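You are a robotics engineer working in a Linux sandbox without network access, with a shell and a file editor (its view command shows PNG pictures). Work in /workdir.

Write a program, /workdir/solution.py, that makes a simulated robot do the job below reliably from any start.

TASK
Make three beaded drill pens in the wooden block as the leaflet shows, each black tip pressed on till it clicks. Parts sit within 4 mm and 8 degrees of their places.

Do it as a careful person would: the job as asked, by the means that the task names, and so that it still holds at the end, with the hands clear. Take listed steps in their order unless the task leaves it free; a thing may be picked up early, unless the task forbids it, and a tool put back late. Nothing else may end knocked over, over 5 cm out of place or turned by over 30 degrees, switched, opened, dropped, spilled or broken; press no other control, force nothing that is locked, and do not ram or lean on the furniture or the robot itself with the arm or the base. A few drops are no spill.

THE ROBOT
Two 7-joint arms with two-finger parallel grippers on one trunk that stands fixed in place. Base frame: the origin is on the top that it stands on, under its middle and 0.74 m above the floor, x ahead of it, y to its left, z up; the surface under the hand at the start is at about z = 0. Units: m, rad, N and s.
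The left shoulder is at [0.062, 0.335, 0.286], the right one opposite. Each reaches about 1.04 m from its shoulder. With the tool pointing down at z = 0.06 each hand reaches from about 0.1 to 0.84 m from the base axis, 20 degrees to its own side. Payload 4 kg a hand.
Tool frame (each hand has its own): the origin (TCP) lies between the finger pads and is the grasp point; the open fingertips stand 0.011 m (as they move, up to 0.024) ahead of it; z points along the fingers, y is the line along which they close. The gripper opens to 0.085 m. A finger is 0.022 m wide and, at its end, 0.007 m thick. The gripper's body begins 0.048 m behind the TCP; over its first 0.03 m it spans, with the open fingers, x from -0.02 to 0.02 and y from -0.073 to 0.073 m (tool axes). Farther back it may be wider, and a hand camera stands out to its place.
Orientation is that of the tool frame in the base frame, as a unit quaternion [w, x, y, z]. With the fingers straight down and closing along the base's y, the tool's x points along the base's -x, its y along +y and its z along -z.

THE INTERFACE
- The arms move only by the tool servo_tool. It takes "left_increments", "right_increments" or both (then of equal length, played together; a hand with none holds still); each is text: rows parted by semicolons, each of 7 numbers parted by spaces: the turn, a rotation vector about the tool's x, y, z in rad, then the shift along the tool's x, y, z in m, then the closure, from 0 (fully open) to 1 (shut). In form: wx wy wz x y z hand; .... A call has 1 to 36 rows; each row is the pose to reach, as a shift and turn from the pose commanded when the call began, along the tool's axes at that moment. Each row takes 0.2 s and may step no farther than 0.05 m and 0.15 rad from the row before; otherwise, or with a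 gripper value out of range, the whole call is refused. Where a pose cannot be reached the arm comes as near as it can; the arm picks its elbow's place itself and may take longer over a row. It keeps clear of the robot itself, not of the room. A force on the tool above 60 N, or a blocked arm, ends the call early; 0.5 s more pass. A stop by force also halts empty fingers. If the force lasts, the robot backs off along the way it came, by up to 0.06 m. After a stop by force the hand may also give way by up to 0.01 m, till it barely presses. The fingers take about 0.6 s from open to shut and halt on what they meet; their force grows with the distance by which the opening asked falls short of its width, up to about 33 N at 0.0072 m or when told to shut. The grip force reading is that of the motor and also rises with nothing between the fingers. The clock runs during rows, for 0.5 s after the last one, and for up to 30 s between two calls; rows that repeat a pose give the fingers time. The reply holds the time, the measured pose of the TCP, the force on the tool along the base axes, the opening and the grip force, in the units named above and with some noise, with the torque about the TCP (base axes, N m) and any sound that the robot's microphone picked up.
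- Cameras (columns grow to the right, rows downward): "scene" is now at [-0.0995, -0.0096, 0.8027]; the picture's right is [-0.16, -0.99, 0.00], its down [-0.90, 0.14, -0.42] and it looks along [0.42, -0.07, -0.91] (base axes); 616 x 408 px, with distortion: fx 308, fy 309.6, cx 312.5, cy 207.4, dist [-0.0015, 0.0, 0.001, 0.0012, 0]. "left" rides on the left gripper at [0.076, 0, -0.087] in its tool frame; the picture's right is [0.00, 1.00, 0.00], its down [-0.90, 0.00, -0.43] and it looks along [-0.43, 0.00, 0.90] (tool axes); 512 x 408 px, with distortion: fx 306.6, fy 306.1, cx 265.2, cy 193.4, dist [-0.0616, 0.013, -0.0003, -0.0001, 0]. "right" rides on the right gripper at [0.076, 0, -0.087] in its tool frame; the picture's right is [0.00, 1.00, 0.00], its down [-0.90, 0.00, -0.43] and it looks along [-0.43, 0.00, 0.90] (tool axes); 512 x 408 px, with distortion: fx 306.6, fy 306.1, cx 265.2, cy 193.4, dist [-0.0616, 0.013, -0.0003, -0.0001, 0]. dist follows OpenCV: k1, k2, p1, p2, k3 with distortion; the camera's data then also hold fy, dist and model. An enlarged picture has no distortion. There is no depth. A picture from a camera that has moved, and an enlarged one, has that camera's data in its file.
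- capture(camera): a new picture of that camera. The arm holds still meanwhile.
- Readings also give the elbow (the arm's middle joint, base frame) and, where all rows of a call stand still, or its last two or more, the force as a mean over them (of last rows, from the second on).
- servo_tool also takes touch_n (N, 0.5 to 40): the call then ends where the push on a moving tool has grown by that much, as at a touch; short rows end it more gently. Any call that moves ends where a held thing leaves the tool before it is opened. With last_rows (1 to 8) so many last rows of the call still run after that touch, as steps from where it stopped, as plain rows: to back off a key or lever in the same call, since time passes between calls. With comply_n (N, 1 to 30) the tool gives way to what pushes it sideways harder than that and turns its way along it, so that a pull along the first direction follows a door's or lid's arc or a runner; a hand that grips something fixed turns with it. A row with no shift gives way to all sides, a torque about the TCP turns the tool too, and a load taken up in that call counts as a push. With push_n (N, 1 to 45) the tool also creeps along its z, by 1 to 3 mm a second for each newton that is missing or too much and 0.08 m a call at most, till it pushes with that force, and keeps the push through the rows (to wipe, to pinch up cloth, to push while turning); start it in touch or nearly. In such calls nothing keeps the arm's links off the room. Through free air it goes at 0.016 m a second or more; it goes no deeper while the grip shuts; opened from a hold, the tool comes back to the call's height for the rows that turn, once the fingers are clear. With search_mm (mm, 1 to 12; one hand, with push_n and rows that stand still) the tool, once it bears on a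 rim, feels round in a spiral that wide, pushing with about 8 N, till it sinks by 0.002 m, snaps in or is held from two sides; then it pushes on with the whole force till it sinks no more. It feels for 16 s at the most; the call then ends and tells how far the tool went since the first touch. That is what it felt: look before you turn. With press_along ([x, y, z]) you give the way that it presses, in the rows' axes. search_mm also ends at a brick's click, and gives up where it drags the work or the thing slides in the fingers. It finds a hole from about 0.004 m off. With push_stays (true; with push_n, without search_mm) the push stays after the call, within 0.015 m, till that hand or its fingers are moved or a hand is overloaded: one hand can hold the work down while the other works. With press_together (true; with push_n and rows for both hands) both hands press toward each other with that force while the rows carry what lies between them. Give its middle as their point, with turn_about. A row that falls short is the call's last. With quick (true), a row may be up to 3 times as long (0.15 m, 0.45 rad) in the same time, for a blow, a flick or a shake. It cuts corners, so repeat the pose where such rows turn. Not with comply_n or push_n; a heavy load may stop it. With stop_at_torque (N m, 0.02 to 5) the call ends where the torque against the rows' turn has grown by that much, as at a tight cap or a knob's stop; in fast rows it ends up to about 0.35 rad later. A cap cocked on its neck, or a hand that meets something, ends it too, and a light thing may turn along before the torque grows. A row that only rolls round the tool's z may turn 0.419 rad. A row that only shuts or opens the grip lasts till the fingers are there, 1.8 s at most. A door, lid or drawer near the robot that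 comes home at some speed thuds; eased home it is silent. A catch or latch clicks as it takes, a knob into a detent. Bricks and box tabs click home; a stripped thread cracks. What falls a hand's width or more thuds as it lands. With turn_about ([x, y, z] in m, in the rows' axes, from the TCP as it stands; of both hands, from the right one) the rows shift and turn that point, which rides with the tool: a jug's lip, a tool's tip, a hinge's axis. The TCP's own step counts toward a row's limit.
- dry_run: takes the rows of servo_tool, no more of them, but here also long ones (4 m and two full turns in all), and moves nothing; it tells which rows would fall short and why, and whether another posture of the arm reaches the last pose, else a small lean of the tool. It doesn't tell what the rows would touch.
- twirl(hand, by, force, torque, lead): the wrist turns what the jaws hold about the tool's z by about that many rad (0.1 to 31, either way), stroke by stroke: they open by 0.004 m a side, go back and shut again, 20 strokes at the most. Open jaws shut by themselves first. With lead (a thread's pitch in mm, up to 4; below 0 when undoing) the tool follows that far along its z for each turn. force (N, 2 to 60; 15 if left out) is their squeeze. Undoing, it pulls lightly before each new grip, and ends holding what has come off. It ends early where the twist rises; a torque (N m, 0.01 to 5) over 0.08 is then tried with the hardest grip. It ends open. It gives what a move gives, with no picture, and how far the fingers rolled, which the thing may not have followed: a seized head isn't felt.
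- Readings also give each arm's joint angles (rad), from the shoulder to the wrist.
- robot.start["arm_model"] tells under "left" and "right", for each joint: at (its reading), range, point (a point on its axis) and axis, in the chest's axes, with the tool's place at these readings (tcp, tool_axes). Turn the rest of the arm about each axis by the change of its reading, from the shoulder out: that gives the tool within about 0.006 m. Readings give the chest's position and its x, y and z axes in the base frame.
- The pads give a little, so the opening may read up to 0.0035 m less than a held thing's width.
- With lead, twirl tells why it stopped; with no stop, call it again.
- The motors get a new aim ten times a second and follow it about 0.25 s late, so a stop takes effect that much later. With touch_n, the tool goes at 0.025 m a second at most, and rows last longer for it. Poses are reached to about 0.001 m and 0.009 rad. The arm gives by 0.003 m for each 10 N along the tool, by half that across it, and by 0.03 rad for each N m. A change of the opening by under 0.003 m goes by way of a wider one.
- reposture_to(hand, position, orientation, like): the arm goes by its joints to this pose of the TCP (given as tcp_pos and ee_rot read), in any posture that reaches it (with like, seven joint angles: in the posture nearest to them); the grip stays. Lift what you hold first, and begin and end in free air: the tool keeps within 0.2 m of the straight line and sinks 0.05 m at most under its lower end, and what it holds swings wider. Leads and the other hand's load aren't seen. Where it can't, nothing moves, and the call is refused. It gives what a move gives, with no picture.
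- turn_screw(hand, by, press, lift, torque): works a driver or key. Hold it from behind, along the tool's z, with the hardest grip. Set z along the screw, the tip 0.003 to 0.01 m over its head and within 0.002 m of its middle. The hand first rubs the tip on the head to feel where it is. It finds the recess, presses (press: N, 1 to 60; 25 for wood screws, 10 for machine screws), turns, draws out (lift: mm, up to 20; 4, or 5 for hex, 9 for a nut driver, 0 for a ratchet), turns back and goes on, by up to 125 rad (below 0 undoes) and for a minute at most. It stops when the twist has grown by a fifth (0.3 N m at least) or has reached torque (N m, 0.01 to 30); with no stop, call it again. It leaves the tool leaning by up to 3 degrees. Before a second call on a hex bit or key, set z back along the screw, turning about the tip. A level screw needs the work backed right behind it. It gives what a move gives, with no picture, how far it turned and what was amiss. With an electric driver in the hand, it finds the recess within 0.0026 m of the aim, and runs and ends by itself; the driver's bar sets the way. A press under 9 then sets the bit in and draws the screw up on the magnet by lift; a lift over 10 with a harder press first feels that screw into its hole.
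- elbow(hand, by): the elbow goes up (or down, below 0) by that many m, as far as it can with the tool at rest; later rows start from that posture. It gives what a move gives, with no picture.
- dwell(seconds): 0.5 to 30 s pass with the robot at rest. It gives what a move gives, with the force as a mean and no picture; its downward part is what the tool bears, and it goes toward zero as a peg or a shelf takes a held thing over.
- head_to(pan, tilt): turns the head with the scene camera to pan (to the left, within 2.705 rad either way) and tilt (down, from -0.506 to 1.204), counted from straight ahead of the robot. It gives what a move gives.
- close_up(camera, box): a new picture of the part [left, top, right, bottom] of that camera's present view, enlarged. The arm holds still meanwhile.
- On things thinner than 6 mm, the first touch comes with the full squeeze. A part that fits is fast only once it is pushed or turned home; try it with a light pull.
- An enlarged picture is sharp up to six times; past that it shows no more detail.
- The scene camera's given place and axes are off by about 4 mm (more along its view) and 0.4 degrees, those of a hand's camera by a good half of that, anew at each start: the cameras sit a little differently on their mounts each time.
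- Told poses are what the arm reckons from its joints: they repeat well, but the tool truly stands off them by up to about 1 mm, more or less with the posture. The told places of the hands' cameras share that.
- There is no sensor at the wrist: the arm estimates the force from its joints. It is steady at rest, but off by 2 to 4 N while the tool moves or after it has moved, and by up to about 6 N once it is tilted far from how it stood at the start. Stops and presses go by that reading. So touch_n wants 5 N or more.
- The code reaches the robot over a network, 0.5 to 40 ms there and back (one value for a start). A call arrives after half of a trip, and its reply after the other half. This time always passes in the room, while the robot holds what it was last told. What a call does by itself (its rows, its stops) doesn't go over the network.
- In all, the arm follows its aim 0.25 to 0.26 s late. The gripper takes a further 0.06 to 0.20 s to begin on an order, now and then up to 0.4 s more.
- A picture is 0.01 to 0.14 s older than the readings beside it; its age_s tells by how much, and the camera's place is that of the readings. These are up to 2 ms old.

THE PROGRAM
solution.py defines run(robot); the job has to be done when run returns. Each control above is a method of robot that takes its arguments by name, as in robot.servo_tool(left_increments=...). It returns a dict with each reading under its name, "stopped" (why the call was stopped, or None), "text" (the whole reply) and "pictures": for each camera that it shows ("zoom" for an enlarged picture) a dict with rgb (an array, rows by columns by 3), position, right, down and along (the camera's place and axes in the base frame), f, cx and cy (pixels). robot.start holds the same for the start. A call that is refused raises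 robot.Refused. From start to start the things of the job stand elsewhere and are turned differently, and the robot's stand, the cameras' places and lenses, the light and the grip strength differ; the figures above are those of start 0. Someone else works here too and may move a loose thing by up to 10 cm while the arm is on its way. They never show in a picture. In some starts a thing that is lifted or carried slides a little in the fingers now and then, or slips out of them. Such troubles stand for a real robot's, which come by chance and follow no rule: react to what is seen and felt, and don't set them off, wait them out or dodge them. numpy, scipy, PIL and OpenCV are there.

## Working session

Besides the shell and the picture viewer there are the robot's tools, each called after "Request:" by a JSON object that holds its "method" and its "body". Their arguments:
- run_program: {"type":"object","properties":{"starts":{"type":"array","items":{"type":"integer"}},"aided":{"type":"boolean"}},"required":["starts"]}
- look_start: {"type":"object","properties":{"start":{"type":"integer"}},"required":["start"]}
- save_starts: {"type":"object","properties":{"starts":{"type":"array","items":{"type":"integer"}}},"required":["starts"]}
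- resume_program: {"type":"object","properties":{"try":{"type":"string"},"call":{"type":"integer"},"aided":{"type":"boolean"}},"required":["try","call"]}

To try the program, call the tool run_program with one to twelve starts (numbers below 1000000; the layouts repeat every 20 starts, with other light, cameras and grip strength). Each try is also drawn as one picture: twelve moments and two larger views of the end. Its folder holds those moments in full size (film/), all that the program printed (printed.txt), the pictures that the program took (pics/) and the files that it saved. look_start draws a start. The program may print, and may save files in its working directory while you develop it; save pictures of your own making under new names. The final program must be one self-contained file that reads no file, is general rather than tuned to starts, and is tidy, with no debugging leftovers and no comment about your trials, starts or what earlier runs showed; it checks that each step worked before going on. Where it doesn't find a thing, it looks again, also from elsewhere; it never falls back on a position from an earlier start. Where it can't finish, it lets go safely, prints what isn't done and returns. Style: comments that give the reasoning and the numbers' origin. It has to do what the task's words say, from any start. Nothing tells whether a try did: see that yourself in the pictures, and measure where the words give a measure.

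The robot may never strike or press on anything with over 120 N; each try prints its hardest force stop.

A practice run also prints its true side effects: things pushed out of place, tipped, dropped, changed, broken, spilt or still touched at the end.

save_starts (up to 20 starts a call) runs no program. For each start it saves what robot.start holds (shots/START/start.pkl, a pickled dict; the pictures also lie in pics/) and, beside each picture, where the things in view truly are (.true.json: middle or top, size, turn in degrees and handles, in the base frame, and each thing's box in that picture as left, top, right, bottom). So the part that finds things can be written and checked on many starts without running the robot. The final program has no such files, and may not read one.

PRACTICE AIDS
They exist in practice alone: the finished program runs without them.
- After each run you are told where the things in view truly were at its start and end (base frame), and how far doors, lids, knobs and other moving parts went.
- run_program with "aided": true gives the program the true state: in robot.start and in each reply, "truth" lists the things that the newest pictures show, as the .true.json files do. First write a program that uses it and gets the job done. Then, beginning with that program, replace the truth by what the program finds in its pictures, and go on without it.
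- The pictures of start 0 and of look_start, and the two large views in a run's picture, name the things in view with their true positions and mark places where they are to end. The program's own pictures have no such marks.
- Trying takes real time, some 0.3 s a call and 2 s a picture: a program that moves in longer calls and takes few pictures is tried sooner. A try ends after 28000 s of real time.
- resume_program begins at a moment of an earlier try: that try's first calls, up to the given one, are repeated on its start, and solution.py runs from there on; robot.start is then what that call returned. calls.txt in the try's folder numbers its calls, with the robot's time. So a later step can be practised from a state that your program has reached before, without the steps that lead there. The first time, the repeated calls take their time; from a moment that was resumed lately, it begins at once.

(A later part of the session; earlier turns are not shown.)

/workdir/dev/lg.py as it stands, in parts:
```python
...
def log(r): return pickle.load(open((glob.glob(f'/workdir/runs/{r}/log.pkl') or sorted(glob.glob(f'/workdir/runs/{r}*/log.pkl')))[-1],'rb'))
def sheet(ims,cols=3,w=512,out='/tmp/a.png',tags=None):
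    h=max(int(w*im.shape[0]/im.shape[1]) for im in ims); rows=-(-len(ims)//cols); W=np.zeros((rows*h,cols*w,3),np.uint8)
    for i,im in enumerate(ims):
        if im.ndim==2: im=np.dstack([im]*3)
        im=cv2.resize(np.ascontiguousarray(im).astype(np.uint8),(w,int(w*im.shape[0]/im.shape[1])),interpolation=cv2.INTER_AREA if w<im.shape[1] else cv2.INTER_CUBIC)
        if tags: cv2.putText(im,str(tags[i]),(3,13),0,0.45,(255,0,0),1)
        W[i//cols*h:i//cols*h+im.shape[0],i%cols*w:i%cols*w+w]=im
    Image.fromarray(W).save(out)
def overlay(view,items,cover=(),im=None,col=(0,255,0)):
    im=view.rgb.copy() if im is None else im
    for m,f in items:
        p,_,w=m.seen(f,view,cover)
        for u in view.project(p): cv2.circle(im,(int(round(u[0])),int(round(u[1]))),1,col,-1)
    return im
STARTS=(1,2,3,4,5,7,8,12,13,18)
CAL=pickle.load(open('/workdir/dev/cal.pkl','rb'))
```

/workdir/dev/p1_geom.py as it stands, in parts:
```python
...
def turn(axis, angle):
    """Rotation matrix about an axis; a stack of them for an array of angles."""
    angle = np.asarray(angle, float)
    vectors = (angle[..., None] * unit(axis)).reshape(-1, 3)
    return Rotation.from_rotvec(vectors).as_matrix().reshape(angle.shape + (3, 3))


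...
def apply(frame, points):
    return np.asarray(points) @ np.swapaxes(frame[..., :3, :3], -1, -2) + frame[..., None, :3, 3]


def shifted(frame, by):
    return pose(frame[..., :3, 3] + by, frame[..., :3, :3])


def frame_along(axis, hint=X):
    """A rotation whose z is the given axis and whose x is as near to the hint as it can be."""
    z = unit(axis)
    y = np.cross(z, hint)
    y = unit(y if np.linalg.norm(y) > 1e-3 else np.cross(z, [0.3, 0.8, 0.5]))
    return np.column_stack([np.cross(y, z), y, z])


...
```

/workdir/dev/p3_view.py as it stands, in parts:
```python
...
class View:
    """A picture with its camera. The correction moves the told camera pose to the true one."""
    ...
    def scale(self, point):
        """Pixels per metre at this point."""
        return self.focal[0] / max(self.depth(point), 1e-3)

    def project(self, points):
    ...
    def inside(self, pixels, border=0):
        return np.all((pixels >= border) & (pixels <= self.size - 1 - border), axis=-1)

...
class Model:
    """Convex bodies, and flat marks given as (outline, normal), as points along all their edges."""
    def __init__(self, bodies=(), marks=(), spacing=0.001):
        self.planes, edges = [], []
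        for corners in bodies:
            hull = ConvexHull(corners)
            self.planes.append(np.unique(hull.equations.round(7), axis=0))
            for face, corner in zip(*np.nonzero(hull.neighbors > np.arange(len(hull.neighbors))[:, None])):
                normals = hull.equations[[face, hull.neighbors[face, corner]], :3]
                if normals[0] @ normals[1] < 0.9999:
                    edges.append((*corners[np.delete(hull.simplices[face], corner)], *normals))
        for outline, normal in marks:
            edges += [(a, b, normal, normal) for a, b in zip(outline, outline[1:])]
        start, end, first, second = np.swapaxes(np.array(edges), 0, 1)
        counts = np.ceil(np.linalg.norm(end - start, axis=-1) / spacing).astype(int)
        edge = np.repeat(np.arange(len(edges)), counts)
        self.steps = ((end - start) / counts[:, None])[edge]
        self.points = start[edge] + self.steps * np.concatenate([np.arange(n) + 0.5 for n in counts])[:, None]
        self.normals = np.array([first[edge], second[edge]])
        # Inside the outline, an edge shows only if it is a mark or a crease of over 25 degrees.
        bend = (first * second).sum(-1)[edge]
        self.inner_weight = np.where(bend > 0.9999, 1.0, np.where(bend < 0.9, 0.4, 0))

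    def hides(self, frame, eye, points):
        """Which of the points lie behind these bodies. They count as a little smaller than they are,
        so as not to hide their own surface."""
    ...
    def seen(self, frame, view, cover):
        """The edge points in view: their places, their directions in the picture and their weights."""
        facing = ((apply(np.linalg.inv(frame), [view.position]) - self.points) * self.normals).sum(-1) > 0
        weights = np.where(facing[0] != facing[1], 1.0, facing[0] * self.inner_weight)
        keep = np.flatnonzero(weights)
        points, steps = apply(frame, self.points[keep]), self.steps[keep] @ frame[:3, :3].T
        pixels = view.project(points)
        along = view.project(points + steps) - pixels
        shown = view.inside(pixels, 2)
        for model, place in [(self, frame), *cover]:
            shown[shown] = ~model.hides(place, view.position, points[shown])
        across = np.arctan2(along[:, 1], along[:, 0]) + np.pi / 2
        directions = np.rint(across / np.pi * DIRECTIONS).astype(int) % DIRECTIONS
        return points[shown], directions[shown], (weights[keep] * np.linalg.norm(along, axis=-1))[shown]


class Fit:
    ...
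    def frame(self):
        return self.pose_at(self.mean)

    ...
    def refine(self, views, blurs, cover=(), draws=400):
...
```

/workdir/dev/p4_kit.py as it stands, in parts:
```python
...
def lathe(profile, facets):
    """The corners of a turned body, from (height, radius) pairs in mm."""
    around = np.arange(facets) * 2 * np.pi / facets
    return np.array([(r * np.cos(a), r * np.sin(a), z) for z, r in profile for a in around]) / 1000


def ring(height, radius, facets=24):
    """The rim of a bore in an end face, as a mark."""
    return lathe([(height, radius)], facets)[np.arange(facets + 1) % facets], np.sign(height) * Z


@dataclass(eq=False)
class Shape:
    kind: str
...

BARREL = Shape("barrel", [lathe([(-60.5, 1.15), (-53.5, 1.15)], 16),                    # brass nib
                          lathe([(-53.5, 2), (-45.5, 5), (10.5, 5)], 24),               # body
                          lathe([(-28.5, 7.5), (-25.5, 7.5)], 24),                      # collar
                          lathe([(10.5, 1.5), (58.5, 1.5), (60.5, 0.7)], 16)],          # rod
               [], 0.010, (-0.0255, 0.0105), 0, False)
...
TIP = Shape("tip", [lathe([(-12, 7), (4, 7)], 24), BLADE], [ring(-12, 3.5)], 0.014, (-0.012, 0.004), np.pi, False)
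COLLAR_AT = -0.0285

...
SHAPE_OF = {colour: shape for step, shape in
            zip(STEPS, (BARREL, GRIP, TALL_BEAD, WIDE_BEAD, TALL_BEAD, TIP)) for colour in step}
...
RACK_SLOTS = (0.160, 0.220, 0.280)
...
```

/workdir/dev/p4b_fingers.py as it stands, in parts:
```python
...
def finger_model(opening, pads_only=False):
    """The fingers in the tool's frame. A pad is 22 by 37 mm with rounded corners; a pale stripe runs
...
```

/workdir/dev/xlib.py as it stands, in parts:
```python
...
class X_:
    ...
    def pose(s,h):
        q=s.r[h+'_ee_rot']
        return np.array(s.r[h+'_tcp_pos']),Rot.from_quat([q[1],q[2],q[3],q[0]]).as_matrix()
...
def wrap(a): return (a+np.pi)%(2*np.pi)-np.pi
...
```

View /tmp/a.png

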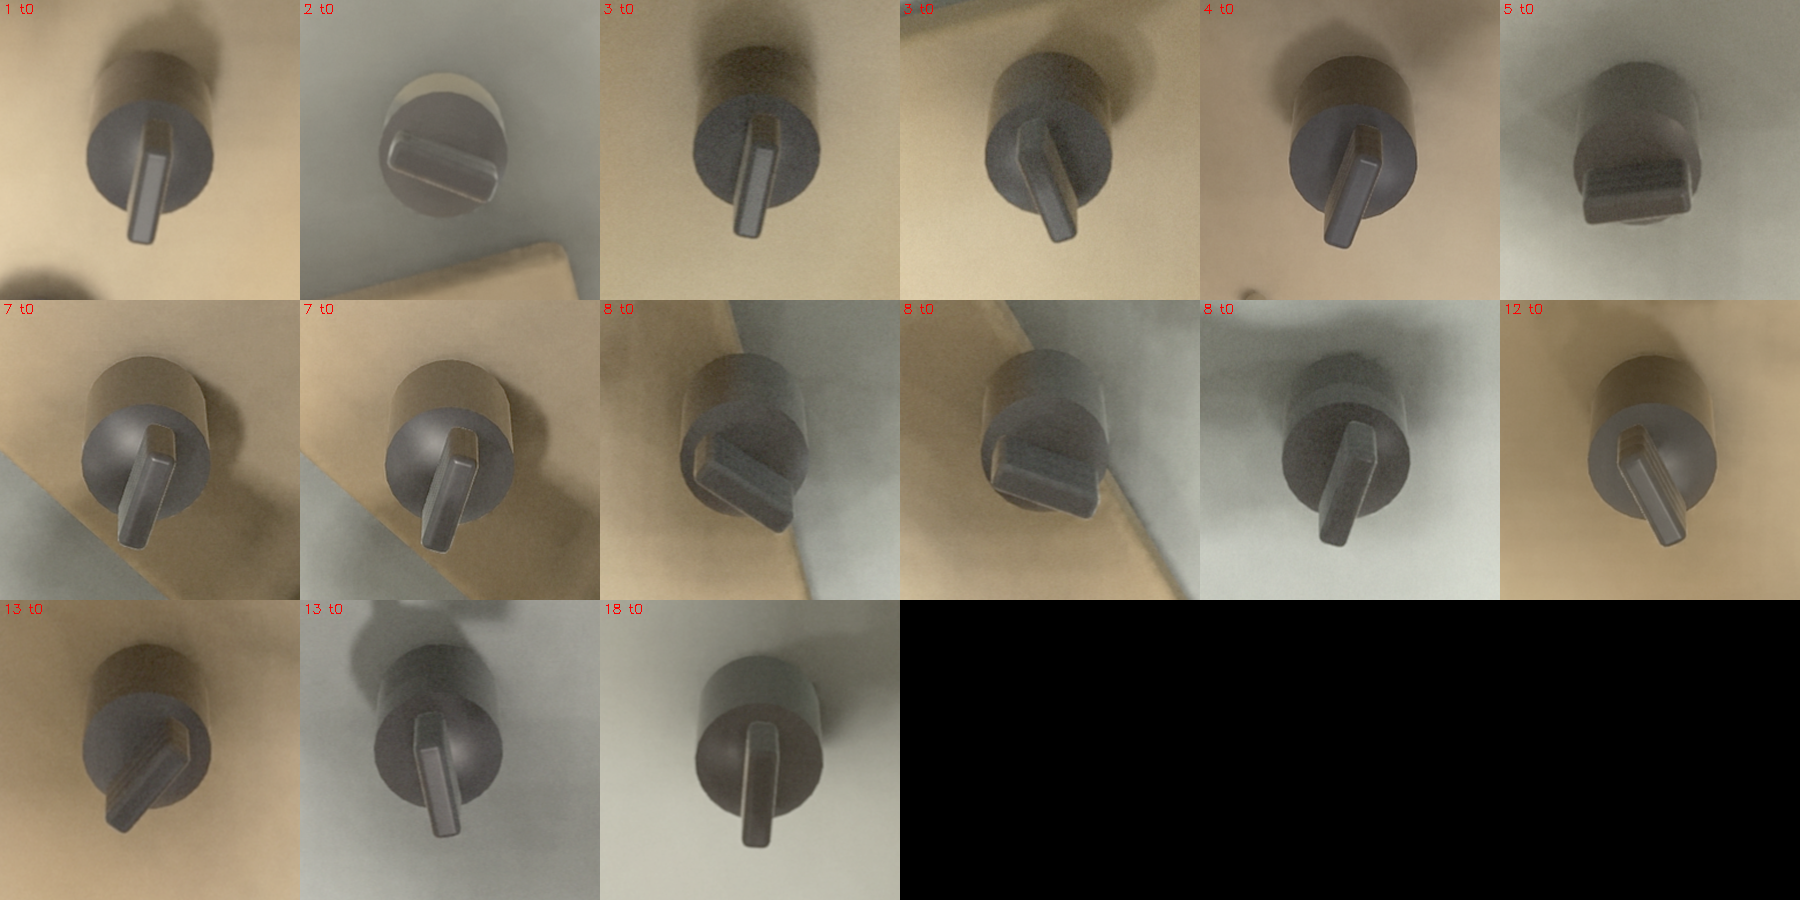

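```bash
cd /workdir && cat > /tmp/s.py <<'E'
exec(open('/workdir/dev/lg.py').read())
D=[]
for n in STARTS:
    for e in log('011_start%d'%n):
        if e['tag']=='part' and 'black' in e['thing']['name']: D.append((View(e['pic'],CAL[n,e['hand']]),e['thing']))
def tip(p):
    r,h,bw,bt,bz,top,r0=p
    blade=np.array([(x,y,z) for x in (-bt,bt) for y in (-bw,bw) for z in (bz,top)])/1000
    return Model([lathe([(-12,r0),(h,r)],24),blade],[ring(-12,3.5)])
p=np.array([6.8,2,5.5,1.4,3,12,6.8]); m=tip(p); F=[]
for v,t in D:
    f=max([Fit(m,pose(t['centre'],turn(Z,a)),[0.002,0.002,0.0003,0.003,0.003,0.3]).refine([v],(0.0015,0.0008,0.0004,0.0002)) for a in np.arange(0,3.14,0.4)],key=lambda f:f.score); F.append(f.frame)
    print('%.2f'%f.score,(f.frame[:3,3]-t['centre'])*1000,np.degrees(wrap(np.arctan2(f.frame[1,0],f.frame[0,0])-np.radians(t['yaw']),np.pi)).round(1))
def ev(p,upd=False):
    m=tip(p); fs=[Fit(m,f,[0.0004,0.0004,0.0001,0.001,0.001,0.03]).refine([v],(0.0004,0.0002),draws=200) for (v,t),f in zip(D,F)]
    if upd: F[:]=[f.frame for f in fs]
    return np.mean([f.score for f in fs])
best=ev(p)
for it in range(4):
    for i,st in enumerate([0.15,0.6,0.2,0.12,0.6,0.5,0.15]):
        for s in (1,-1):
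            while True:
                q=p.copy(); q[i]+=s*st*0.7**it; e=ev(q)
                if e>best+1e-4: p,best=q,e
                else: break
    best=ev(p,True); print(p,best)
m=tip(p); ims=[]
for (v,t),f in zip(D,F):
    u=v.project(f[:3,3]).astype(int); r=int(v.scale(f[:3,3])*0.014)
    im=cv2.getRectSubPix(v.rgb,(2*r,2*r),tuple(map(float,u))); k=400/(2*r); im=cv2.resize((255*(im/255)**0.6).astype(np.uint8),(400,400),interpolation=cv2.INTER_CUBIC)
    for q in v.project(m.seen(f,v,())[0]): cv2.circle(im,tuple(np.rint((q-u+r)*k-0.5).astype(int).tolist()),1,(0,255,0),-1)
    ims.append(im)
sheet(ims[:8],4,400)
E
time python3 /tmp/s.py
```

```text
0.61 [-0.091  0.172 -0.148] 89.8
0.68 [ 0.746  0.002 -0.176] 90.0
0.64 [-0.545 -0.637 -0.17 ] -89.5
0.66 [-0.13   0.162 -0.081] 88.6
0.71 [ 0.093  0.784 -0.13 ] -89.5
0.52 [ 1.877  0.011 -0.16 ] 85.3
0.70 [-0.849 -0.231 -0.108] 89.6
0.70 [-0.803 -0.753 -0.068] 89.2
0.58 [ 0.709  0.185 -0.151] 83.5
0.56 [ 0.398 -0.486 -0.154] 87.2
0.63 [ 0.473 -0.449 -0.103] 90.0
0.66 [-0.053  0.773 -0.181] 89.0
0.58 [ 0.323 -0.618 -0.168] -85.1
0.63 [ 0.737 -1.1   -0.167] 88.6
0.71 [-0.704 -0.978 -0.201] -88.7
[ 6.8   1.4   4.9   1.28  2.4  11.    6.8 ] 0.6849961015081851
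[ 6.8   1.4   5.04  1.28  2.82 11.    6.8 ] 0.7016339044624065
[ 6.8    1.694  5.138  1.28   3.114 11.     6.726] 0.7126681288752439
[ 6.8    1.694  5.138  1.321  3.32  11.     6.675] 0.7133324787273635
real	0m12.568s
user	0m12.455s
sys	0m0.236s
```

View /tmp/a.png

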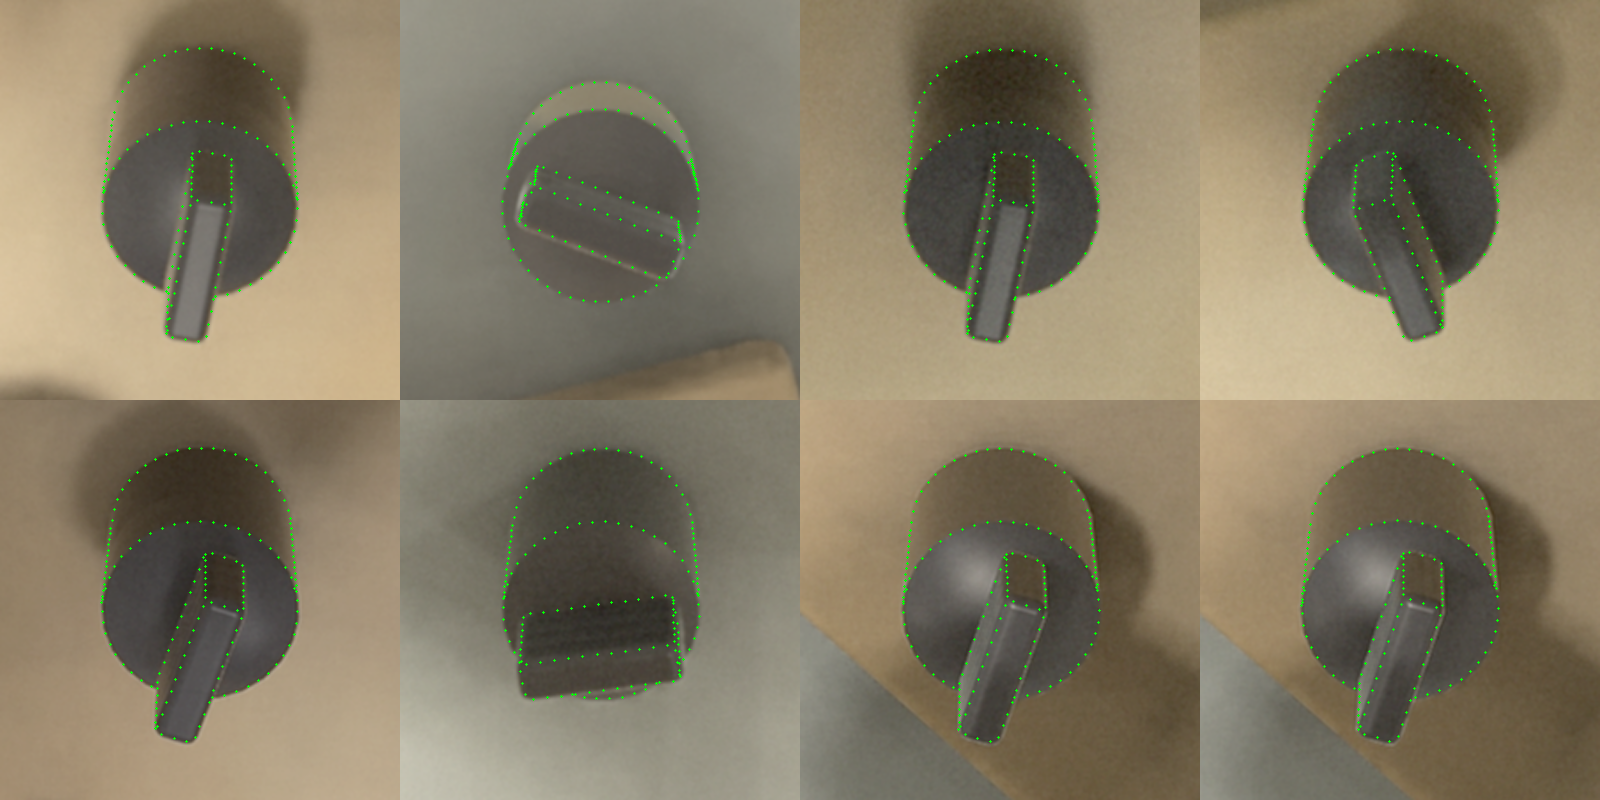

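```bash
cd /workdir && cat > /tmp/s.py <<'E'
exec(open('/workdir/dev/lg.py').read())
def data(names):
    return [(View(e['pic'],CAL[n,e['hand']]),e['thing']) for n in STARTS for e in log('011_start%d'%n) if e['tag']=='part' and e['thing']['name'].split()[0] in names]
def tune(D,mk,p,steps,init):
    p=np.array(p,float); m=mk(p); F=[];K=[]
    for v,t in D:
        f=max([Fit(m,g,[0.002,0.002,0.0003,0.003,0.003,0.15]).refine([v],(0.0015,0.0008,0.0004,0.0002)) for g in init(t)],key=lambda f:f.score)
        if f.score>0.35: F.append(f.frame); K.append((v,t))
    print(len(D),len(K))
    def ev(p,upd=False):
        m=mk(p); fs=[Fit(m,f,[0.0003,0.0003,0.0001,0.001,0.001,0.02]).refine([v],(0.0002,0.0001),draws=200) for (v,t),f in zip(K,F)]
        if upd: F[:]=[f.frame for f in fs]
        return np.mean([f.score for f in fs])
    best=ev(p); print(best)
    for it in range(4):
        for i,st in enumerate(steps):
            for s in (1,-1):
                while True:
                    q=p.copy(); q[i]+=s*st*0.6**it; e=ev(q)
                    if e>best+1e-4: p,best=q,e
                    else: break
        best=ev(p,True)
    print(p,best); m=mk(p); ims=[]
    for (v,t),f in list(zip(K,F))[:3]:
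        u=v.project(f[:3,3]).astype(int); r=int(v.scale(f[:3,3])*(0.065 if 'silver' in t['name'] else 0.02 if 'lilac' in t['name'] else 0.013))
        im=cv2.getRectSubPix(v.rgb,(2*r,2*r),tuple(map(float,u))); k=400/(2*r); im=cv2.resize((255*(im/255)**0.7).astype(np.uint8),(400,400),interpolation=cv2.INTER_CUBIC)
        for q in v.project(m.seen(f,v,())[0]): cv2.circle(im,tuple(np.rint((q-u+r)*k-0.5).astype(int).tolist()),1,(0,255,0),-1)
        ims.append(im)
    return ims
up=lambda t:[pose(t['centre'],turn(Z,np.radians(s*t['yaw']))) for s in (1,-1)]
st=lambda D:[d for d in D if d[1]['tilt'] in (0,180)]
def bead(h,n): return lambda p:Model([lathe([(-h,p[0]),(-p[1],p[2]),(p[1],p[2]),(h,p[0])],n)],[ring(e,p[3],n) for e in (-h,h)]+[ring(e*p[4]/h,p[5],n) for e in (h,)][:0])
ims=tune(st(data('red green purple yellow blue white'.split())),bead(7.5,12),[5.5,4.5,8.6,3.5,6,1.9],[0.2,0.3,0.1,0.15],up)
ims+=tune(st(data('orange teal pink'.split())),bead(6.5,8),[7.15,4,9.5,3.4,5,1.9],[0.2,0.3,0.1,0.15],up)
ims+=tune(st(data(['lilac'])),lambda p:Model([lathe([(-17,p[0]),(-p[1],p[2]),(p[1],p[2]),(17,p[0])],24)],[ring(e,p[3]) for e in (-17,17)]),[7.6,14,9,5.6],[0.2,0.4,0.1,0.15],lambda t:up(t)[:1])
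def barrel(p):
    return Model([lathe([(p[0],p[1]),(p[2],p[1])],16),lathe([(p[2],p[3]),(p[4],p[5]),(p[6],p[5])],24),lathe([(p[7],p[8]),(p[9],p[8])],24),lathe([(p[6],p[10]),(p[11],p[10]),(60.5,0.7)],16)])
ims+=tune(data(['silver']),barrel,[-60.5,1.15,-53.5,2,-45.5,5,10.5,-28.5,7.5,-25.5,1.5,58.5],[0.4,0.1,0.5,0.2,0.5,0.1,0.4,0.3,0.15,0.3,0.1,0.5],lambda t:[pose(t['centre'],frame_along(-X))])
sheet(ims,4,400)
E
time python3 /tmp/s.py
```

```text
19 18
0.5505211172773289
[5.457 4.68  8.5   3.35  6.    1.9  ] 0.6416329991635029
3 3
0.5389856680961672
[6.95  3.765 9.442 3.31  5.    1.9  ] 0.6668354040315586
8 8
0.47447770827318836
[ 7.509 13.2    9.     5.272] 0.6374021100844858
7 7
0.45300312199674225
[-60.1     1.15  -53.5     2.    -46.28    5.      9.3   -28.5     7.542 -25.5     1.3    58.82 ] 0.48709307724832446
real	0m26.004s
user	0m23.474s
sys	0m0.540s
```

View /tmp/a.png

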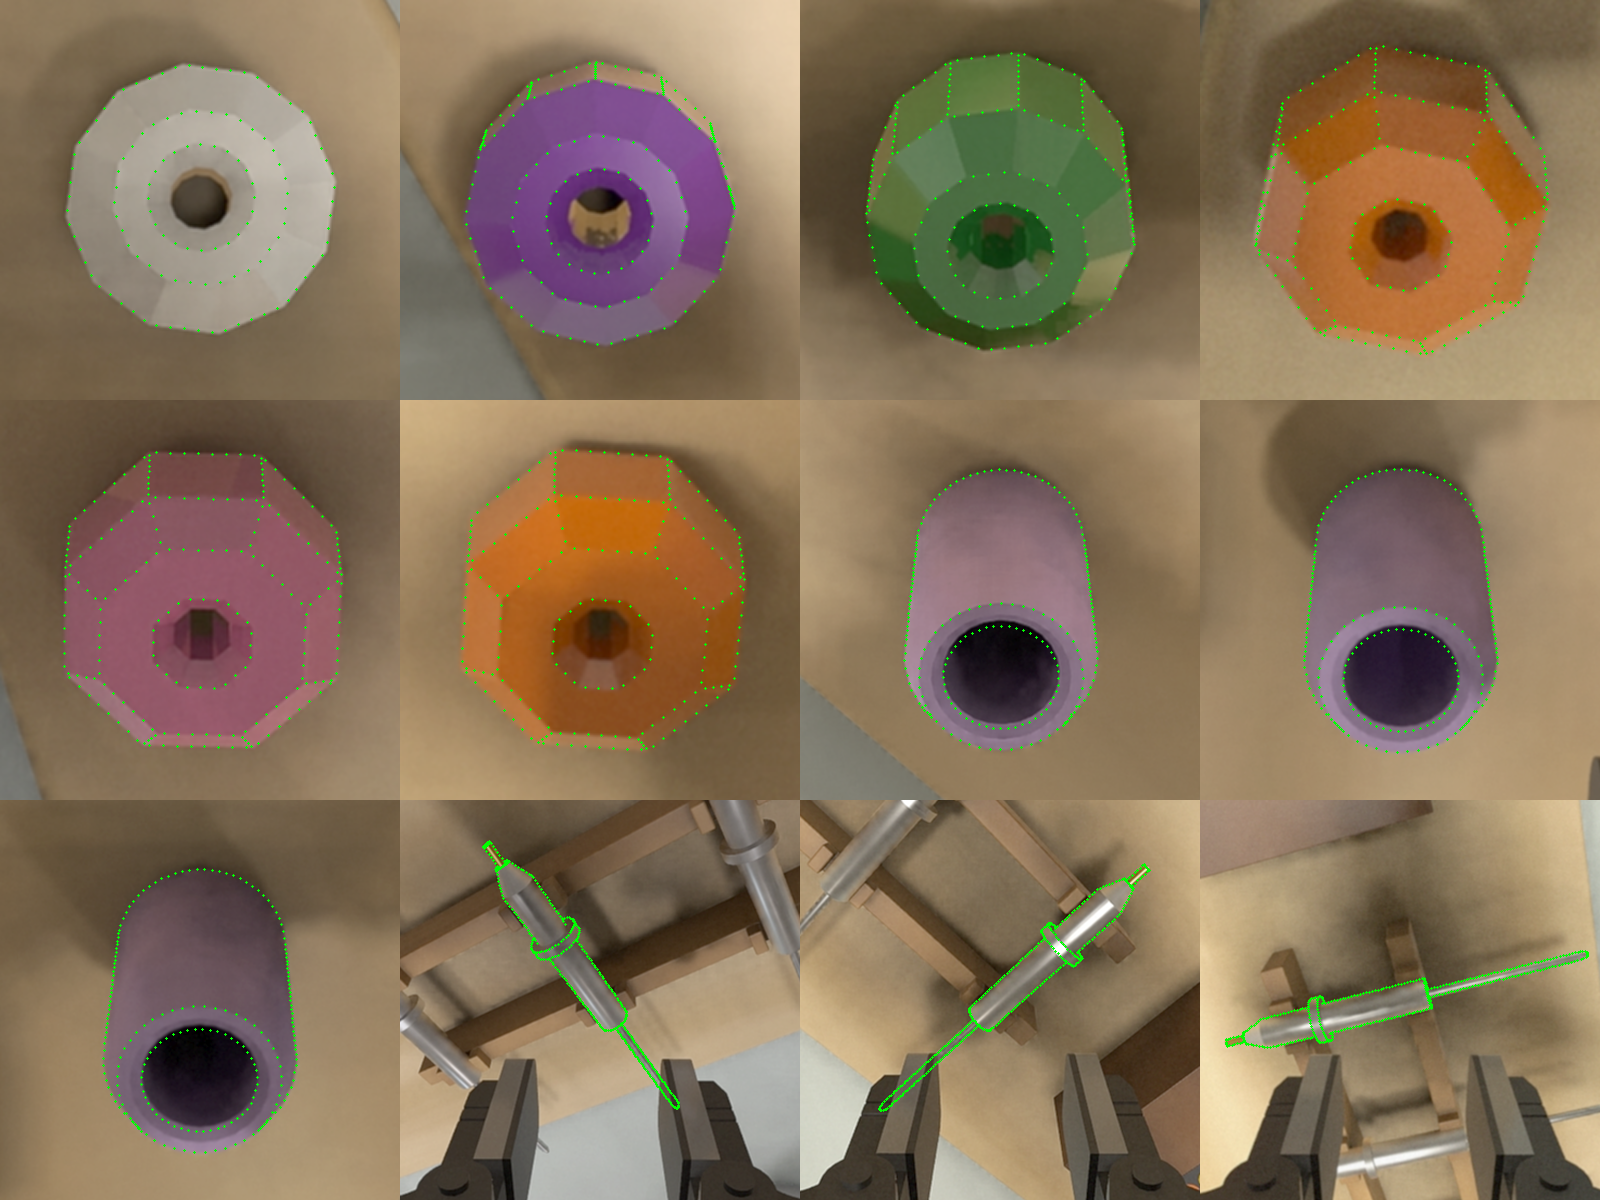

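```bash
cd /workdir && python3 - <<'E'
import re
s=open('dev/p3_view.py').read()
s=s.replace('''        self.inner_weight = np.where(bend > 0.9999, 1.0, np.where(bend < 0.9, 0.4, 0))
''','''        self.inner_weight = np.where(bend > 0.9999, 1.0, np.where(bend < 0.9, 0.4, 0))
        # A mark may lie at the bottom of a countersink, which the convex bodies don't have.
        self.surface = self.points + 0.002 * (bend > 0.9999)[:, None] * self.normals[0]
''')
s=s.replace('''        for model, place in [(self, frame), *cover]:
            shown[shown] = ~model.hides(place, view.position, points[shown])
''','''        shown[shown] = ~self.hides(frame, view.position, apply(frame, self.surface[keep[shown]]))
        for model, place in cover:
            shown[shown] = ~model.hides(place, view.position, points[shown])
''')
open('dev/p3_view.py','w').write(s)
s=open('/tmp/s.py').read()
s=s[:s.index('def bead(')]+'''def bead(h,n): return lambda p:Model([lathe([(-h,p[0]),(-p[1],p[2]),(p[1],p[2]),(h,p[0])],n)],[ring(e,p[3],n) for e in (-h,h)]+[ring(e,p[5],n) for e in (-p[4],p[4])])
ims=tune(st(data('red green purple yellow blue white'.split())),bead(7.5,12),[5.5,4.6,8.5,3.3,6,1.9],[0.1,0.2,0.05,0.1,0.3,0.1],up)
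ims+=tune(st(data('orange teal pink'.split())),bead(6.5,8),[7.0,4,9.5,3.3,5,1.9],[0.1,0.2,0.05,0.1,0.3,0.1],up)
ims+=tune(st(data(['lilac'])),lambda p:Model([lathe([(-17,p[0]),(-p[1],p[2]),(p[1],p[2]),(17,p[0])],24)],[ring(e,p[3]) for e in (-p[4],p[4])]),[7.5,13.5,9,5.4,16],[0.2,0.4,0.1,0.1,0.2],lambda t:up(t)[:1])
sheet(ims,3,300)
'''
open('/tmp/s2.py','w').write(s)
E
python3 /tmp/s2.py
```

```text
19 18
0.629410886679452
[5.5   4.648 8.507 3.36  6.    1.9  ] 0.6446906636173134
3 3
0.5796785647722154
[6.928 3.6   9.5   3.3   5.18  1.9  ] 0.6526215125416602
8 8
0.6742605964534745
[ 7.543 13.042  9.     5.278 16.043] 0.778445289032381
```

```bash
cd /workdir && cat > /tmp/s3.py <<'E'
exec(open('/workdir/dev/lg.py').read())
import matplotlib
E
python3 /tmp/s3.py; cat > /tmp/col.py <<'E'
exec(open('/workdir/dev/lg.py').read())
R={}
for n in STARTS:
    for e in log('011_start%d'%n):
        if e['tag'] not in ('scene','part wide','block wide'): continue
        v=View(e['pic'],CAL.get((n,e['hand']),np.eye(4)))
        for t in e['truth']:
            c=t['name'].split()[0]
            if c not in SHAPE_OF or (t['tilt'] not in (0,180) and c!='silver'): continue
            sh=SHAPE_OF[c]; g=pose(t['centre'],frame_along(-X) if c=='silver' else np.eye(3))
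            if not v.inside(v.project(g[:3,3]),25) or v.scale(g[:3,3])<900: continue
            f=max([Fit(sh.model,shifted(g,[a,b,0]),[0.003,0.003,0.0003,0.003,0.003,0.3 if c!='silver' else 0.01]).refine([v],(0.002,0.001),draws=200) for a in (-0.004,0.004) for b in (-0.004,0.004)],key=lambda f:f.score)
            if f.score<0.5: continue
            body=max(sh.pieces,key=len)
            m=np.zeros(v.size[::-1],np.uint8); cv2.fillConvexPoly(m,cv2.convexHull(np.rint(v.project(apply(f.frame,body*0.85))).astype(np.int32)),1)
            s=v.scale(g[:3,3]); ring_=cv2.dilate(m,np.ones((int(s*0.03),)*2,np.uint8))-cv2.dilate(m,np.ones((int(s*0.012),)*2,np.uint8))
            a=np.median(v.tones[m>0],0); b=np.median(v.tones[ring_>0],0)
            R.setdefault(c,[]).append((*a,*b,e['tag']=='scene',t['foot_top_z'][0]>0.005,n,f.score))
pickle.dump(R,open('/tmp/col.pkl','wb'))
for c,r in R.items():
    r=np.array(r)
    f=np.column_stack([r[:,0]-r[:,1],r[:,2]-r[:,1],r[:,:3].max(1)-r[:,3:6].max(1),r[:,9]])
    print('%-7s %3d'%(c,len(r)),*['| %.2f %.2f %.2f '%tuple(np.percentile(f[:,k],[3,50,97])) for k in range(4)])
r=np.vstack(list(R.values()))
for b in (0,1):
    q=r[r[:,7]==b]; print('floor',b,np.percentile(q[:,3]-q[:,4],[3,50,97]),np.percentile(q[:,5]-q[:,4],[3,50,97]))
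E
time python3 /tmp/col.py
```

```text
Traceback (most recent call last):
  File "/tmp/s3.py", line 2, in <module>
    import matplotlib
ModuleNotFoundError: No module named 'matplotlib'
Traceback (most recent call last):
  File "/tmp/col.py", line 9, in <module>
    if c not in SHAPE_OF or (t['tilt'] not in (0,180) and c!='silver'): continue
                             ~^^^^^^^^
KeyError: 'tilt'

real	0m7.412s
user	0m7.205s
sys	0m0.470s
```

```bash
cd /workdir && python3 - <<'E'
s=open('dev/p4_kit.py').read()
a=s.index('BARREL = Shape('); b=s.index('COLLAR_AT')
s=s[:a]+'''BARREL = Shape("barrel", [lathe([(-60.3, 1.15), (-53.5, 1.15)], 16),                    # brass nib
                          lathe([(-53.5, 2), (-46, 5), (9.5, 5)], 24),                  # body
                          lathe([(-28.5, 7.5), (-25.5, 7.5)], 24),                      # collar
                          lathe([(9.5, 1.4), (58.8, 1.4), (60.3, 0.7)], 16)],           # rod
               [], 0.010, (-0.0255, 0.0095), 0, False)
GRIP = Shape("grip", [lathe([(-17, 7.5), (-13, 9), (13, 9), (17, 7.5)], 24)],
             rings(16, 5.3, 24), 0.018, (-0.013, 0.013), 0, True)
TALL_BEAD = Shape("bead", [lathe([(-7.5, 5.5), (-4.6, 8.5), (4.6, 8.5), (7.5, 5.5)], 12)],
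                  rings(7.5, 3.3, 12) + rings(6, 1.9, 12), 0.0164, (-0.0046, 0.0046), np.pi / 6, True)
WIDE_BEAD = Shape("bead", [lathe([(-6.5, 7), (-3.7, 9.5), (3.7, 9.5), (6.5, 7)], 8)],
                  rings(6.5, 3.3, 8) + rings(5.1, 1.9, 8), 0.0176, (-0.0037, 0.0037), np.pi / 4, True)
BLADE = np.array([(x, y, z) for x in (-1.3, 1.3) for y in (-5.2, 5.2) for z in (3.3, 11)]) / 1000
TIP = Shape("tip", [lathe([(-12, 6.75), (1.8, 6.75)], 24), BLADE], rings(12, 3.3, 24)[:1],
            0.0135, (-0.012, 0.0018), np.pi, False)
'''+s[b:]
a=s.index('def ring('); b=s.index('@dataclass(eq=False)\nclass Shape')
s=s[:a]+'''def rings(height, radius, facets):
    """The rims of a bore at the lower and the upper end, as marks."""
    closed = np.arange(facets + 1) % facets
    return [(lathe([(end * height, radius)], facets)[closed], end * Z) for end in (-1, 1)]


'''+s[b:]
open('dev/p4_kit.py','w').write(s)
E
sed -i "s/if c not in SHAPE_OF or/if c not in SHAPE_OF or 'tilt' not in t or/" /tmp/col.py; time python3 /tmp/col.py
```

```text
lilac    60 | 0.17 0.25 0.31  | 0.05 0.12 0.22  | -0.67 -0.48 -0.23  | 0.60 0.76 0.85 
green    17 | -0.93 -0.71 -0.40  | -0.87 -0.76 -0.62  | -0.57 -0.32 -0.19  | 0.51 0.55 0.65 
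white    13 | -0.04 0.04 0.07  | -0.15 -0.07 -0.02  | -0.02 0.15 0.22  | 0.50 0.53 0.58 
black    24 | 0.03 0.14 0.20  | -0.35 -0.21 -0.05  | -1.33 -1.12 -0.93  | 0.50 0.58 0.72 
red      19 | 0.80 1.12 1.25  | -0.18 -0.09 0.10  | -0.25 -0.11 0.03  | 0.50 0.57 0.65 
pink     16 | 0.51 0.62 0.67  | 0.14 0.21 0.27  | -0.05 0.08 0.16  | 0.51 0.54 0.58 
yellow   23 | 0.18 0.21 0.25  | -1.85 -1.49 -0.81  | -0.10 0.06 0.21  | 0.50 0.59 0.66 
silver   58 | 0.06 0.11 0.15  | -0.22 -0.15 -0.09  | -0.40 -0.21 0.10  | 0.51 0.63 0.72 
blue     12 | -0.54 -0.35 -0.19  | 0.49 0.57 0.63  | -0.39 -0.26 -0.10  | 0.50 0.53 0.62 
purple    9 | 0.51 0.58 0.68  | 0.61 0.75 0.81  | -0.43 -0.40 -0.29  | 0.52 0.59 0.63 
orange    8 | 0.59 0.65 0.71  | -1.18 -0.88 -0.66  | -0.06 0.04 0.16  | 0.50 0.53 0.58 
teal      4 | -1.17 -0.90 -0.75  | -0.11 -0.08 -0.05  | -0.28 -0.24 -0.22  | 0.54 0.55 0.59 
floor 0 [-0.09   0.007  0.089] [-0.265 -0.102 -0.01 ]
floor 1 [0.053 0.175 0.233] [-0.407 -0.342 -0.154]
real	0m23.677s
user	0m23.079s
sys	0m1.061s
```

```bash
cd /workdir && cat > /tmp/s.py <<'E'
exec(open('/workdir/dev/lg.py').read())
def cuboid(lo,hi): return np.array([(x,y,z) for x in (lo[0],hi[0]) for y in (lo[1],hi[1]) for z in (lo[2],hi[2])],float)/1000
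def circ(x,y,r,z): 
    a=np.linspace(0,2*np.pi,25); return (np.column_stack([x+r*np.cos(a),y+r*np.sin(a),z+0*a])/1000,Z)
def block(p):
    x0,x1,hy,zb,rh,rd,d0,dd=p
    return Model([cuboid([x0,-hy,zb],[x1,hy,49])],[circ(0,y,rh,49) for y in (-65,0,65)]+[circ(d0-k*dd,y,rd,49) for y in (-65,0,65) for k in range(3)],0.002)
def tune(K,F,mk,p,steps,spread,blurs,cover=lambda i:()):
    p=np.array(p,float)
    def ev(p,upd=False):
        m=mk(p); fs=[Fit(m,f,spread).refine([v],blurs,cover(i),draws=300) for i,(v,f) in enumerate(zip(K,F))]
        if upd: F[:]=[f.frame for f in fs]
        return np.mean([f.score for f in fs])
    best=ev(p,True); print(best)
    for it in range(4):
        for i,st in enumerate(steps):
            for s in (1,-1):
                while st:
                    q=p.copy(); q[i]+=s*st*0.6**it; e=ev(q)
                    if e>best+1e-4: p,best=q,e
                    else: break
        best=ev(p,True)
    print(p,best); return mk(p)
if __name__=='__main__':
    K=[];F=[];p=[-52,28,105,9,5.2,5.2,-18.5,11.5]
    for n in STARTS:
        L=log('011_start%d'%n)
        for e in L:
            if e['tag']=='block wide':
                v=View(e['pic'],CAL[n,e['hand']]); f=Fit(block(p),L[-1]['bench'],[0.003,0.003,0.001,0.003,0.003,0.01]).refine([v],(0.004,0.002,0.001,0.0005)); K.append(v); F.append(f.frame)
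                print(n,'%.2f'%f.score,(f.frame[:3,3]-L[-1]['bench'][:3,3])*1000,np.degrees(Rotation.from_matrix(f.frame[:3,:3]).as_rotvec()))
    m=tune(K,F,block,p,[0.7,0.7,0.7,0,0.2,0.2,0.3,0.2],[0.0005,0.0005,0.0005,0.002,0.002,0.003],(0.001,0.0005))
    sheet([overlay(v,[(m,f)]) for v,f in zip(K,F)][:4],2,700)
E
cp /tmp/s.py /tmp/tn.py; time python3 /tmp/s.py
```

```text
1 0.67 [-0.339  0.856 -0.898] [ 0.003 -0.015 -0.005]
2 0.68 [ 1.229  0.592 -0.817] [-0.014 -0.049  0.01 ]
3 0.66 [ 0.316 -1.337 -0.325] [-0.027 -0.015 -0.086]
4 0.59 [-0.456  0.069 -0.826] [-0.04  -0.022 -0.071]
5 0.56 [ 1.192  0.354 -0.915] [-0.027  0.034  0.186]
7 0.63 [-1.475  0.639  0.152] [ 0.007 -0.016  0.031]
8 0.58 [ 0.713 -0.177 -0.819] [-0.002  0.001  0.036]
12 0.62 [-0.012  0.5   -0.531] [-0.027  0.022  0.03 ]
13 0.58 [ 0.358 -0.674 -0.21 ] [ 0.001  0.008 -0.067]
18 0.61 [-0.638 -0.18  -0.321] [-0.029 -0.02   0.002]
0.6190735105064026
[-51.597  28.    104.748   9.      4.957   5.157 -18.392  11.5  ] 0.6270160470796009
real	0m11.963s
user	0m11.599s
sys	0m0.347s
```

View /tmp/a.png

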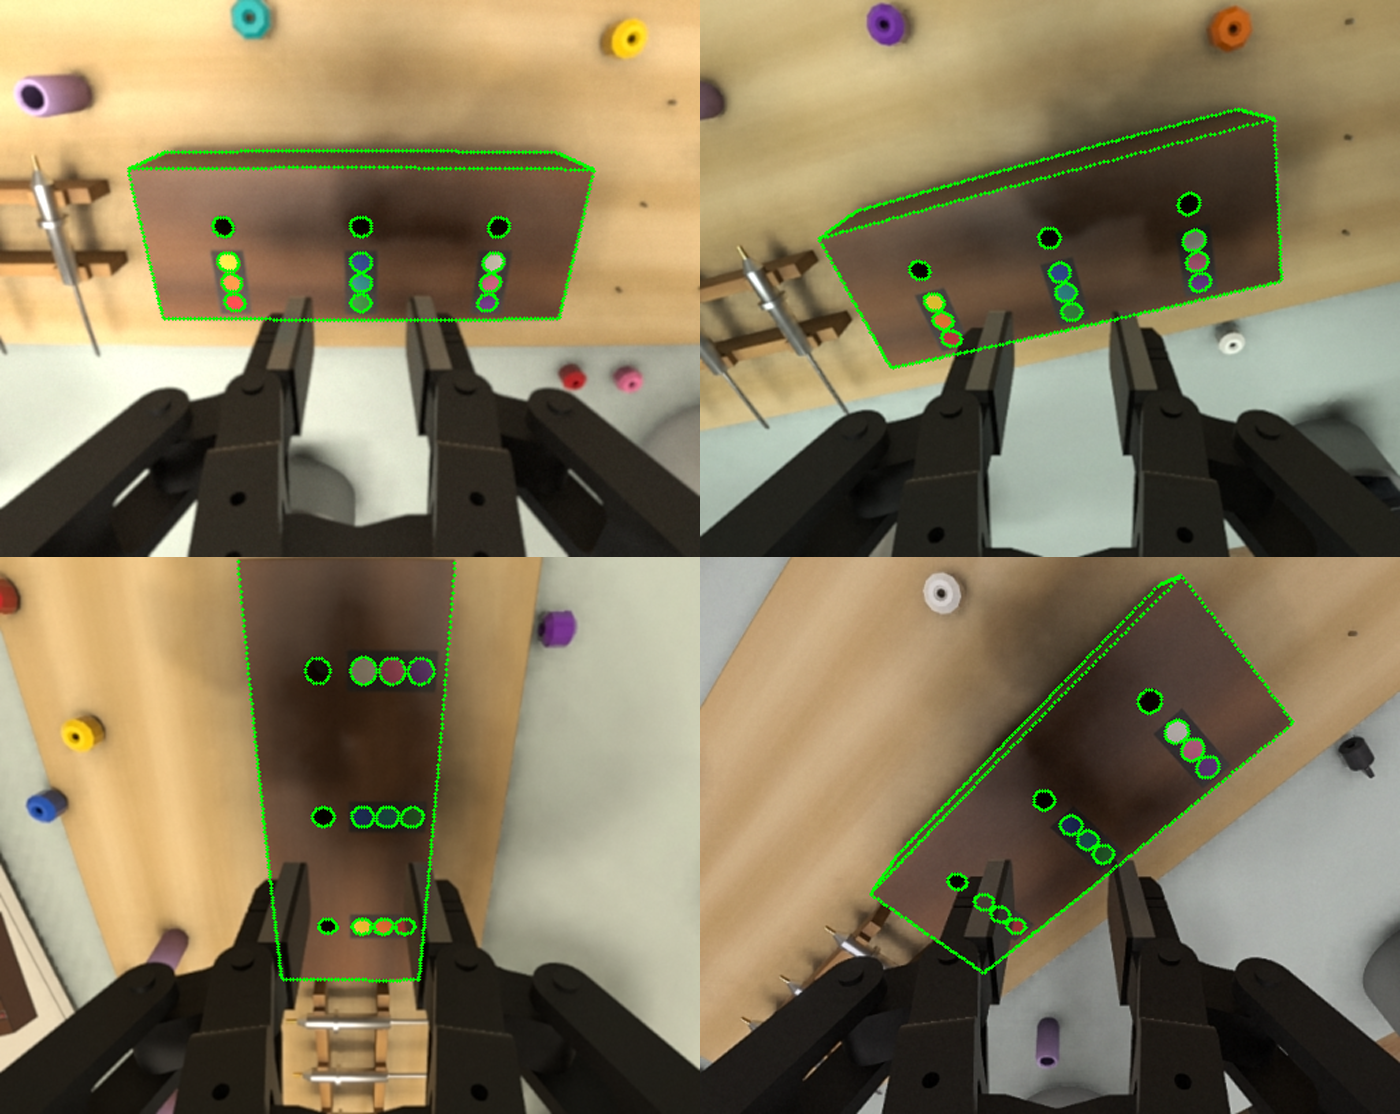

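```bash
cd /workdir && cat > /tmp/s.py <<'E'
__name__='x'
exec(open('/tmp/tn.py').read())
def rack(p):
    xa,xb,w,y0,y1,zr,c0,c1,zc,wc,ys=p
    B=[]
    for x in (xa,xb):
        B.append(cuboid([x-w,y0,9],[x+w,y1,zr]))
        for y in (ys-60,ys,ys+60):
            for s in (1,-1): B.append(cuboid([x-wc,y+s*c0,zr],[x+wc,y+s*c1,zc]))
    return Model(B,[],0.0015)
K=[];F=[];C=[];p=[-35,8,4,140,300,29,5.3,9.3,34.5,4,220]
for n in STARTS:
    L=log('011_start%d'%n); Fb=L[-1]['bench']
    for e in L:
        if e['tag']=='part' and 'silver' in e['thing']['name']:
            v=View(e['pic'],CAL[n,e['hand']]); fb=Fit(BARREL.model,pose(e['thing']['centre'],frame_along(-X)),[0.002,0.002,0.001,0.003,0.003,0.01]).refine([v],(0.002,0.001,0.0005,0.0003)).frame
            g=shifted(Fb,fb[:3,3]-e['thing']['centre'])
            C.append([(BARREL.model,g@pose([-0.029,y,0.034],frame_along(-X))) for y in RACK_SLOTS]+[(finger_model(e['opening']),e['tool'])]); K.append(v); F.append(g)
for b in ((0.002,0.001),(0.0007,0.0004)):
    m=tune(K[:5],F[:5],rack,p,[0.7,0.7,0.4,2,2,1,0.5,1,1,0.4,0.5],[0.0002,0.0002,0.0002,0.001,0.001,0.001],b[:1],lambda i:C[i])
    break
sheet([overlay(v,[(m,f)],c) for v,f,c in zip(K,F,C)][:4],2,800)
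E
time python3 /tmp/s.py
```

```text
0.7444957592366434Traceback (most recent call last):
  File "/tmp/s.py", line 20, in <module>
    m=tune(K[:5],F[:5],rack,p,[0.7,0.7,0.4,2,2,1,0.5,1,1,0.4,0.5],[0.0002,0.0002,0.0002,0.001,0.001,0.001],b[:1],lambda i:C[i])
  File "<string>", line 19, in tune
  File "<string>", line 11, in ev
  File "/tmp/s.py", line 10, in rack
    return Model(B,[],0.0015)
  File "<string>", line 111, in __init__
  File "scipy/spatial/_qhull.pyx", line 2492, in scipy.spatial._qhull.ConvexHull.__init__
  File "scipy/spatial/_qhull.pyx", line 356, in scipy.spatial._qhull._Qhull.__init__
scipy.spatial._qhull.QhullError: QH6154 Qhull precision error: Initial simplex is flat (facet 1 is coplanar with the interior point)

While executing:  | qhull i Qt
Options selected for Qhull 2020.2.r 2020/08/31:
  run-id 2121189125  incidence  Qtriangulate  _pre-merge  _zero-centrum
  _max-width 0.008  Error-roundoff 2e-16  _one-merge 1.4e-15
  _near-inside 6.9e-15  Visible-distance 3.9e-16  U-max-coplanar 3.9e-16
  Width-outside 7.9e-16  _wide-facet 2.4e-15  _maxoutside 1.6e-15

precision problems (corrected unless 'Q0' or an error)
      2 degenerate hyperplanes recomputed with gaussian elimination
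      2 nearly singular or axis-parallel hyperplanes
      2 zero divisors during back substitute
      3 zero divisors during gaussian elimination

The input to qhull appears to be less than 3 dimensional, or a
computation has overflowed.

Qhull could not construct a clearly convex simplex from points:
- p2(v4): -0.038  0.17 0.029
- p1(v3): -0.038  0.17 0.035
- p4(v2): -0.03  0.17 0.029
- p0(v1): -0.038  0.17 0.029

The center point is coplanar with a facet, or a vertex is coplanar
with a neighboring facet.  The maximum round off error for
computing distances is 2e-16.  The center point, facets and distances
to the center point are as follows:

center point  -0.0363   0.1653  0.03037

facet p1 p4 p0 distance=    0
facet p2 p4 p0 distance=    0
facet p2 p1 p0 distance= -0.002
facet p2 p1 p4 distance=    0

These points either have a maximum or minimum x-coordinate, or
they maximize the determinant for k coordinates.  Trial points
are first selected from points that maximize a coordinate.

The min and max coordinates for each dimension are:
  0:   -0.0383  -2.225e-308  difference= 0.0383
  1:    0.1653    0.1653  difference=    0
  2:     0.029    0.0345  difference= 0.0055

If the input should be full dimensional, you have several options that
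may determine an initial simplex:
  - use 'QJ'  to joggle the input and make it full dimensional
  - use 'QbB' to scale the points to the unit cube
  - use 'QR0' to randomly rotate the input for different maximum points
  - use 'Qs'  to search all points for the initial simplex
  - use 'En'  to specify a maximum roundoff error less than 2e-16.
  - trace execution with 'T3' to see the determinant for each point.

If the input is lower dimensional:
  - use 'QJ' to joggle the input and make it full dimensional
  - use 'Qbk:0Bk:0' to delete coordinate k from the input.  You should
    pick the coordinate with the least range.  The hull will have the
    correct topology.
  - determine the flat containing the points, rotate the points
    into a coordinate plane, and delete the other coordinates.
  - add one or more points to make the input full dimensional.


real	0m3.670s
user	0m3.363s
sys	0m0.316s
```

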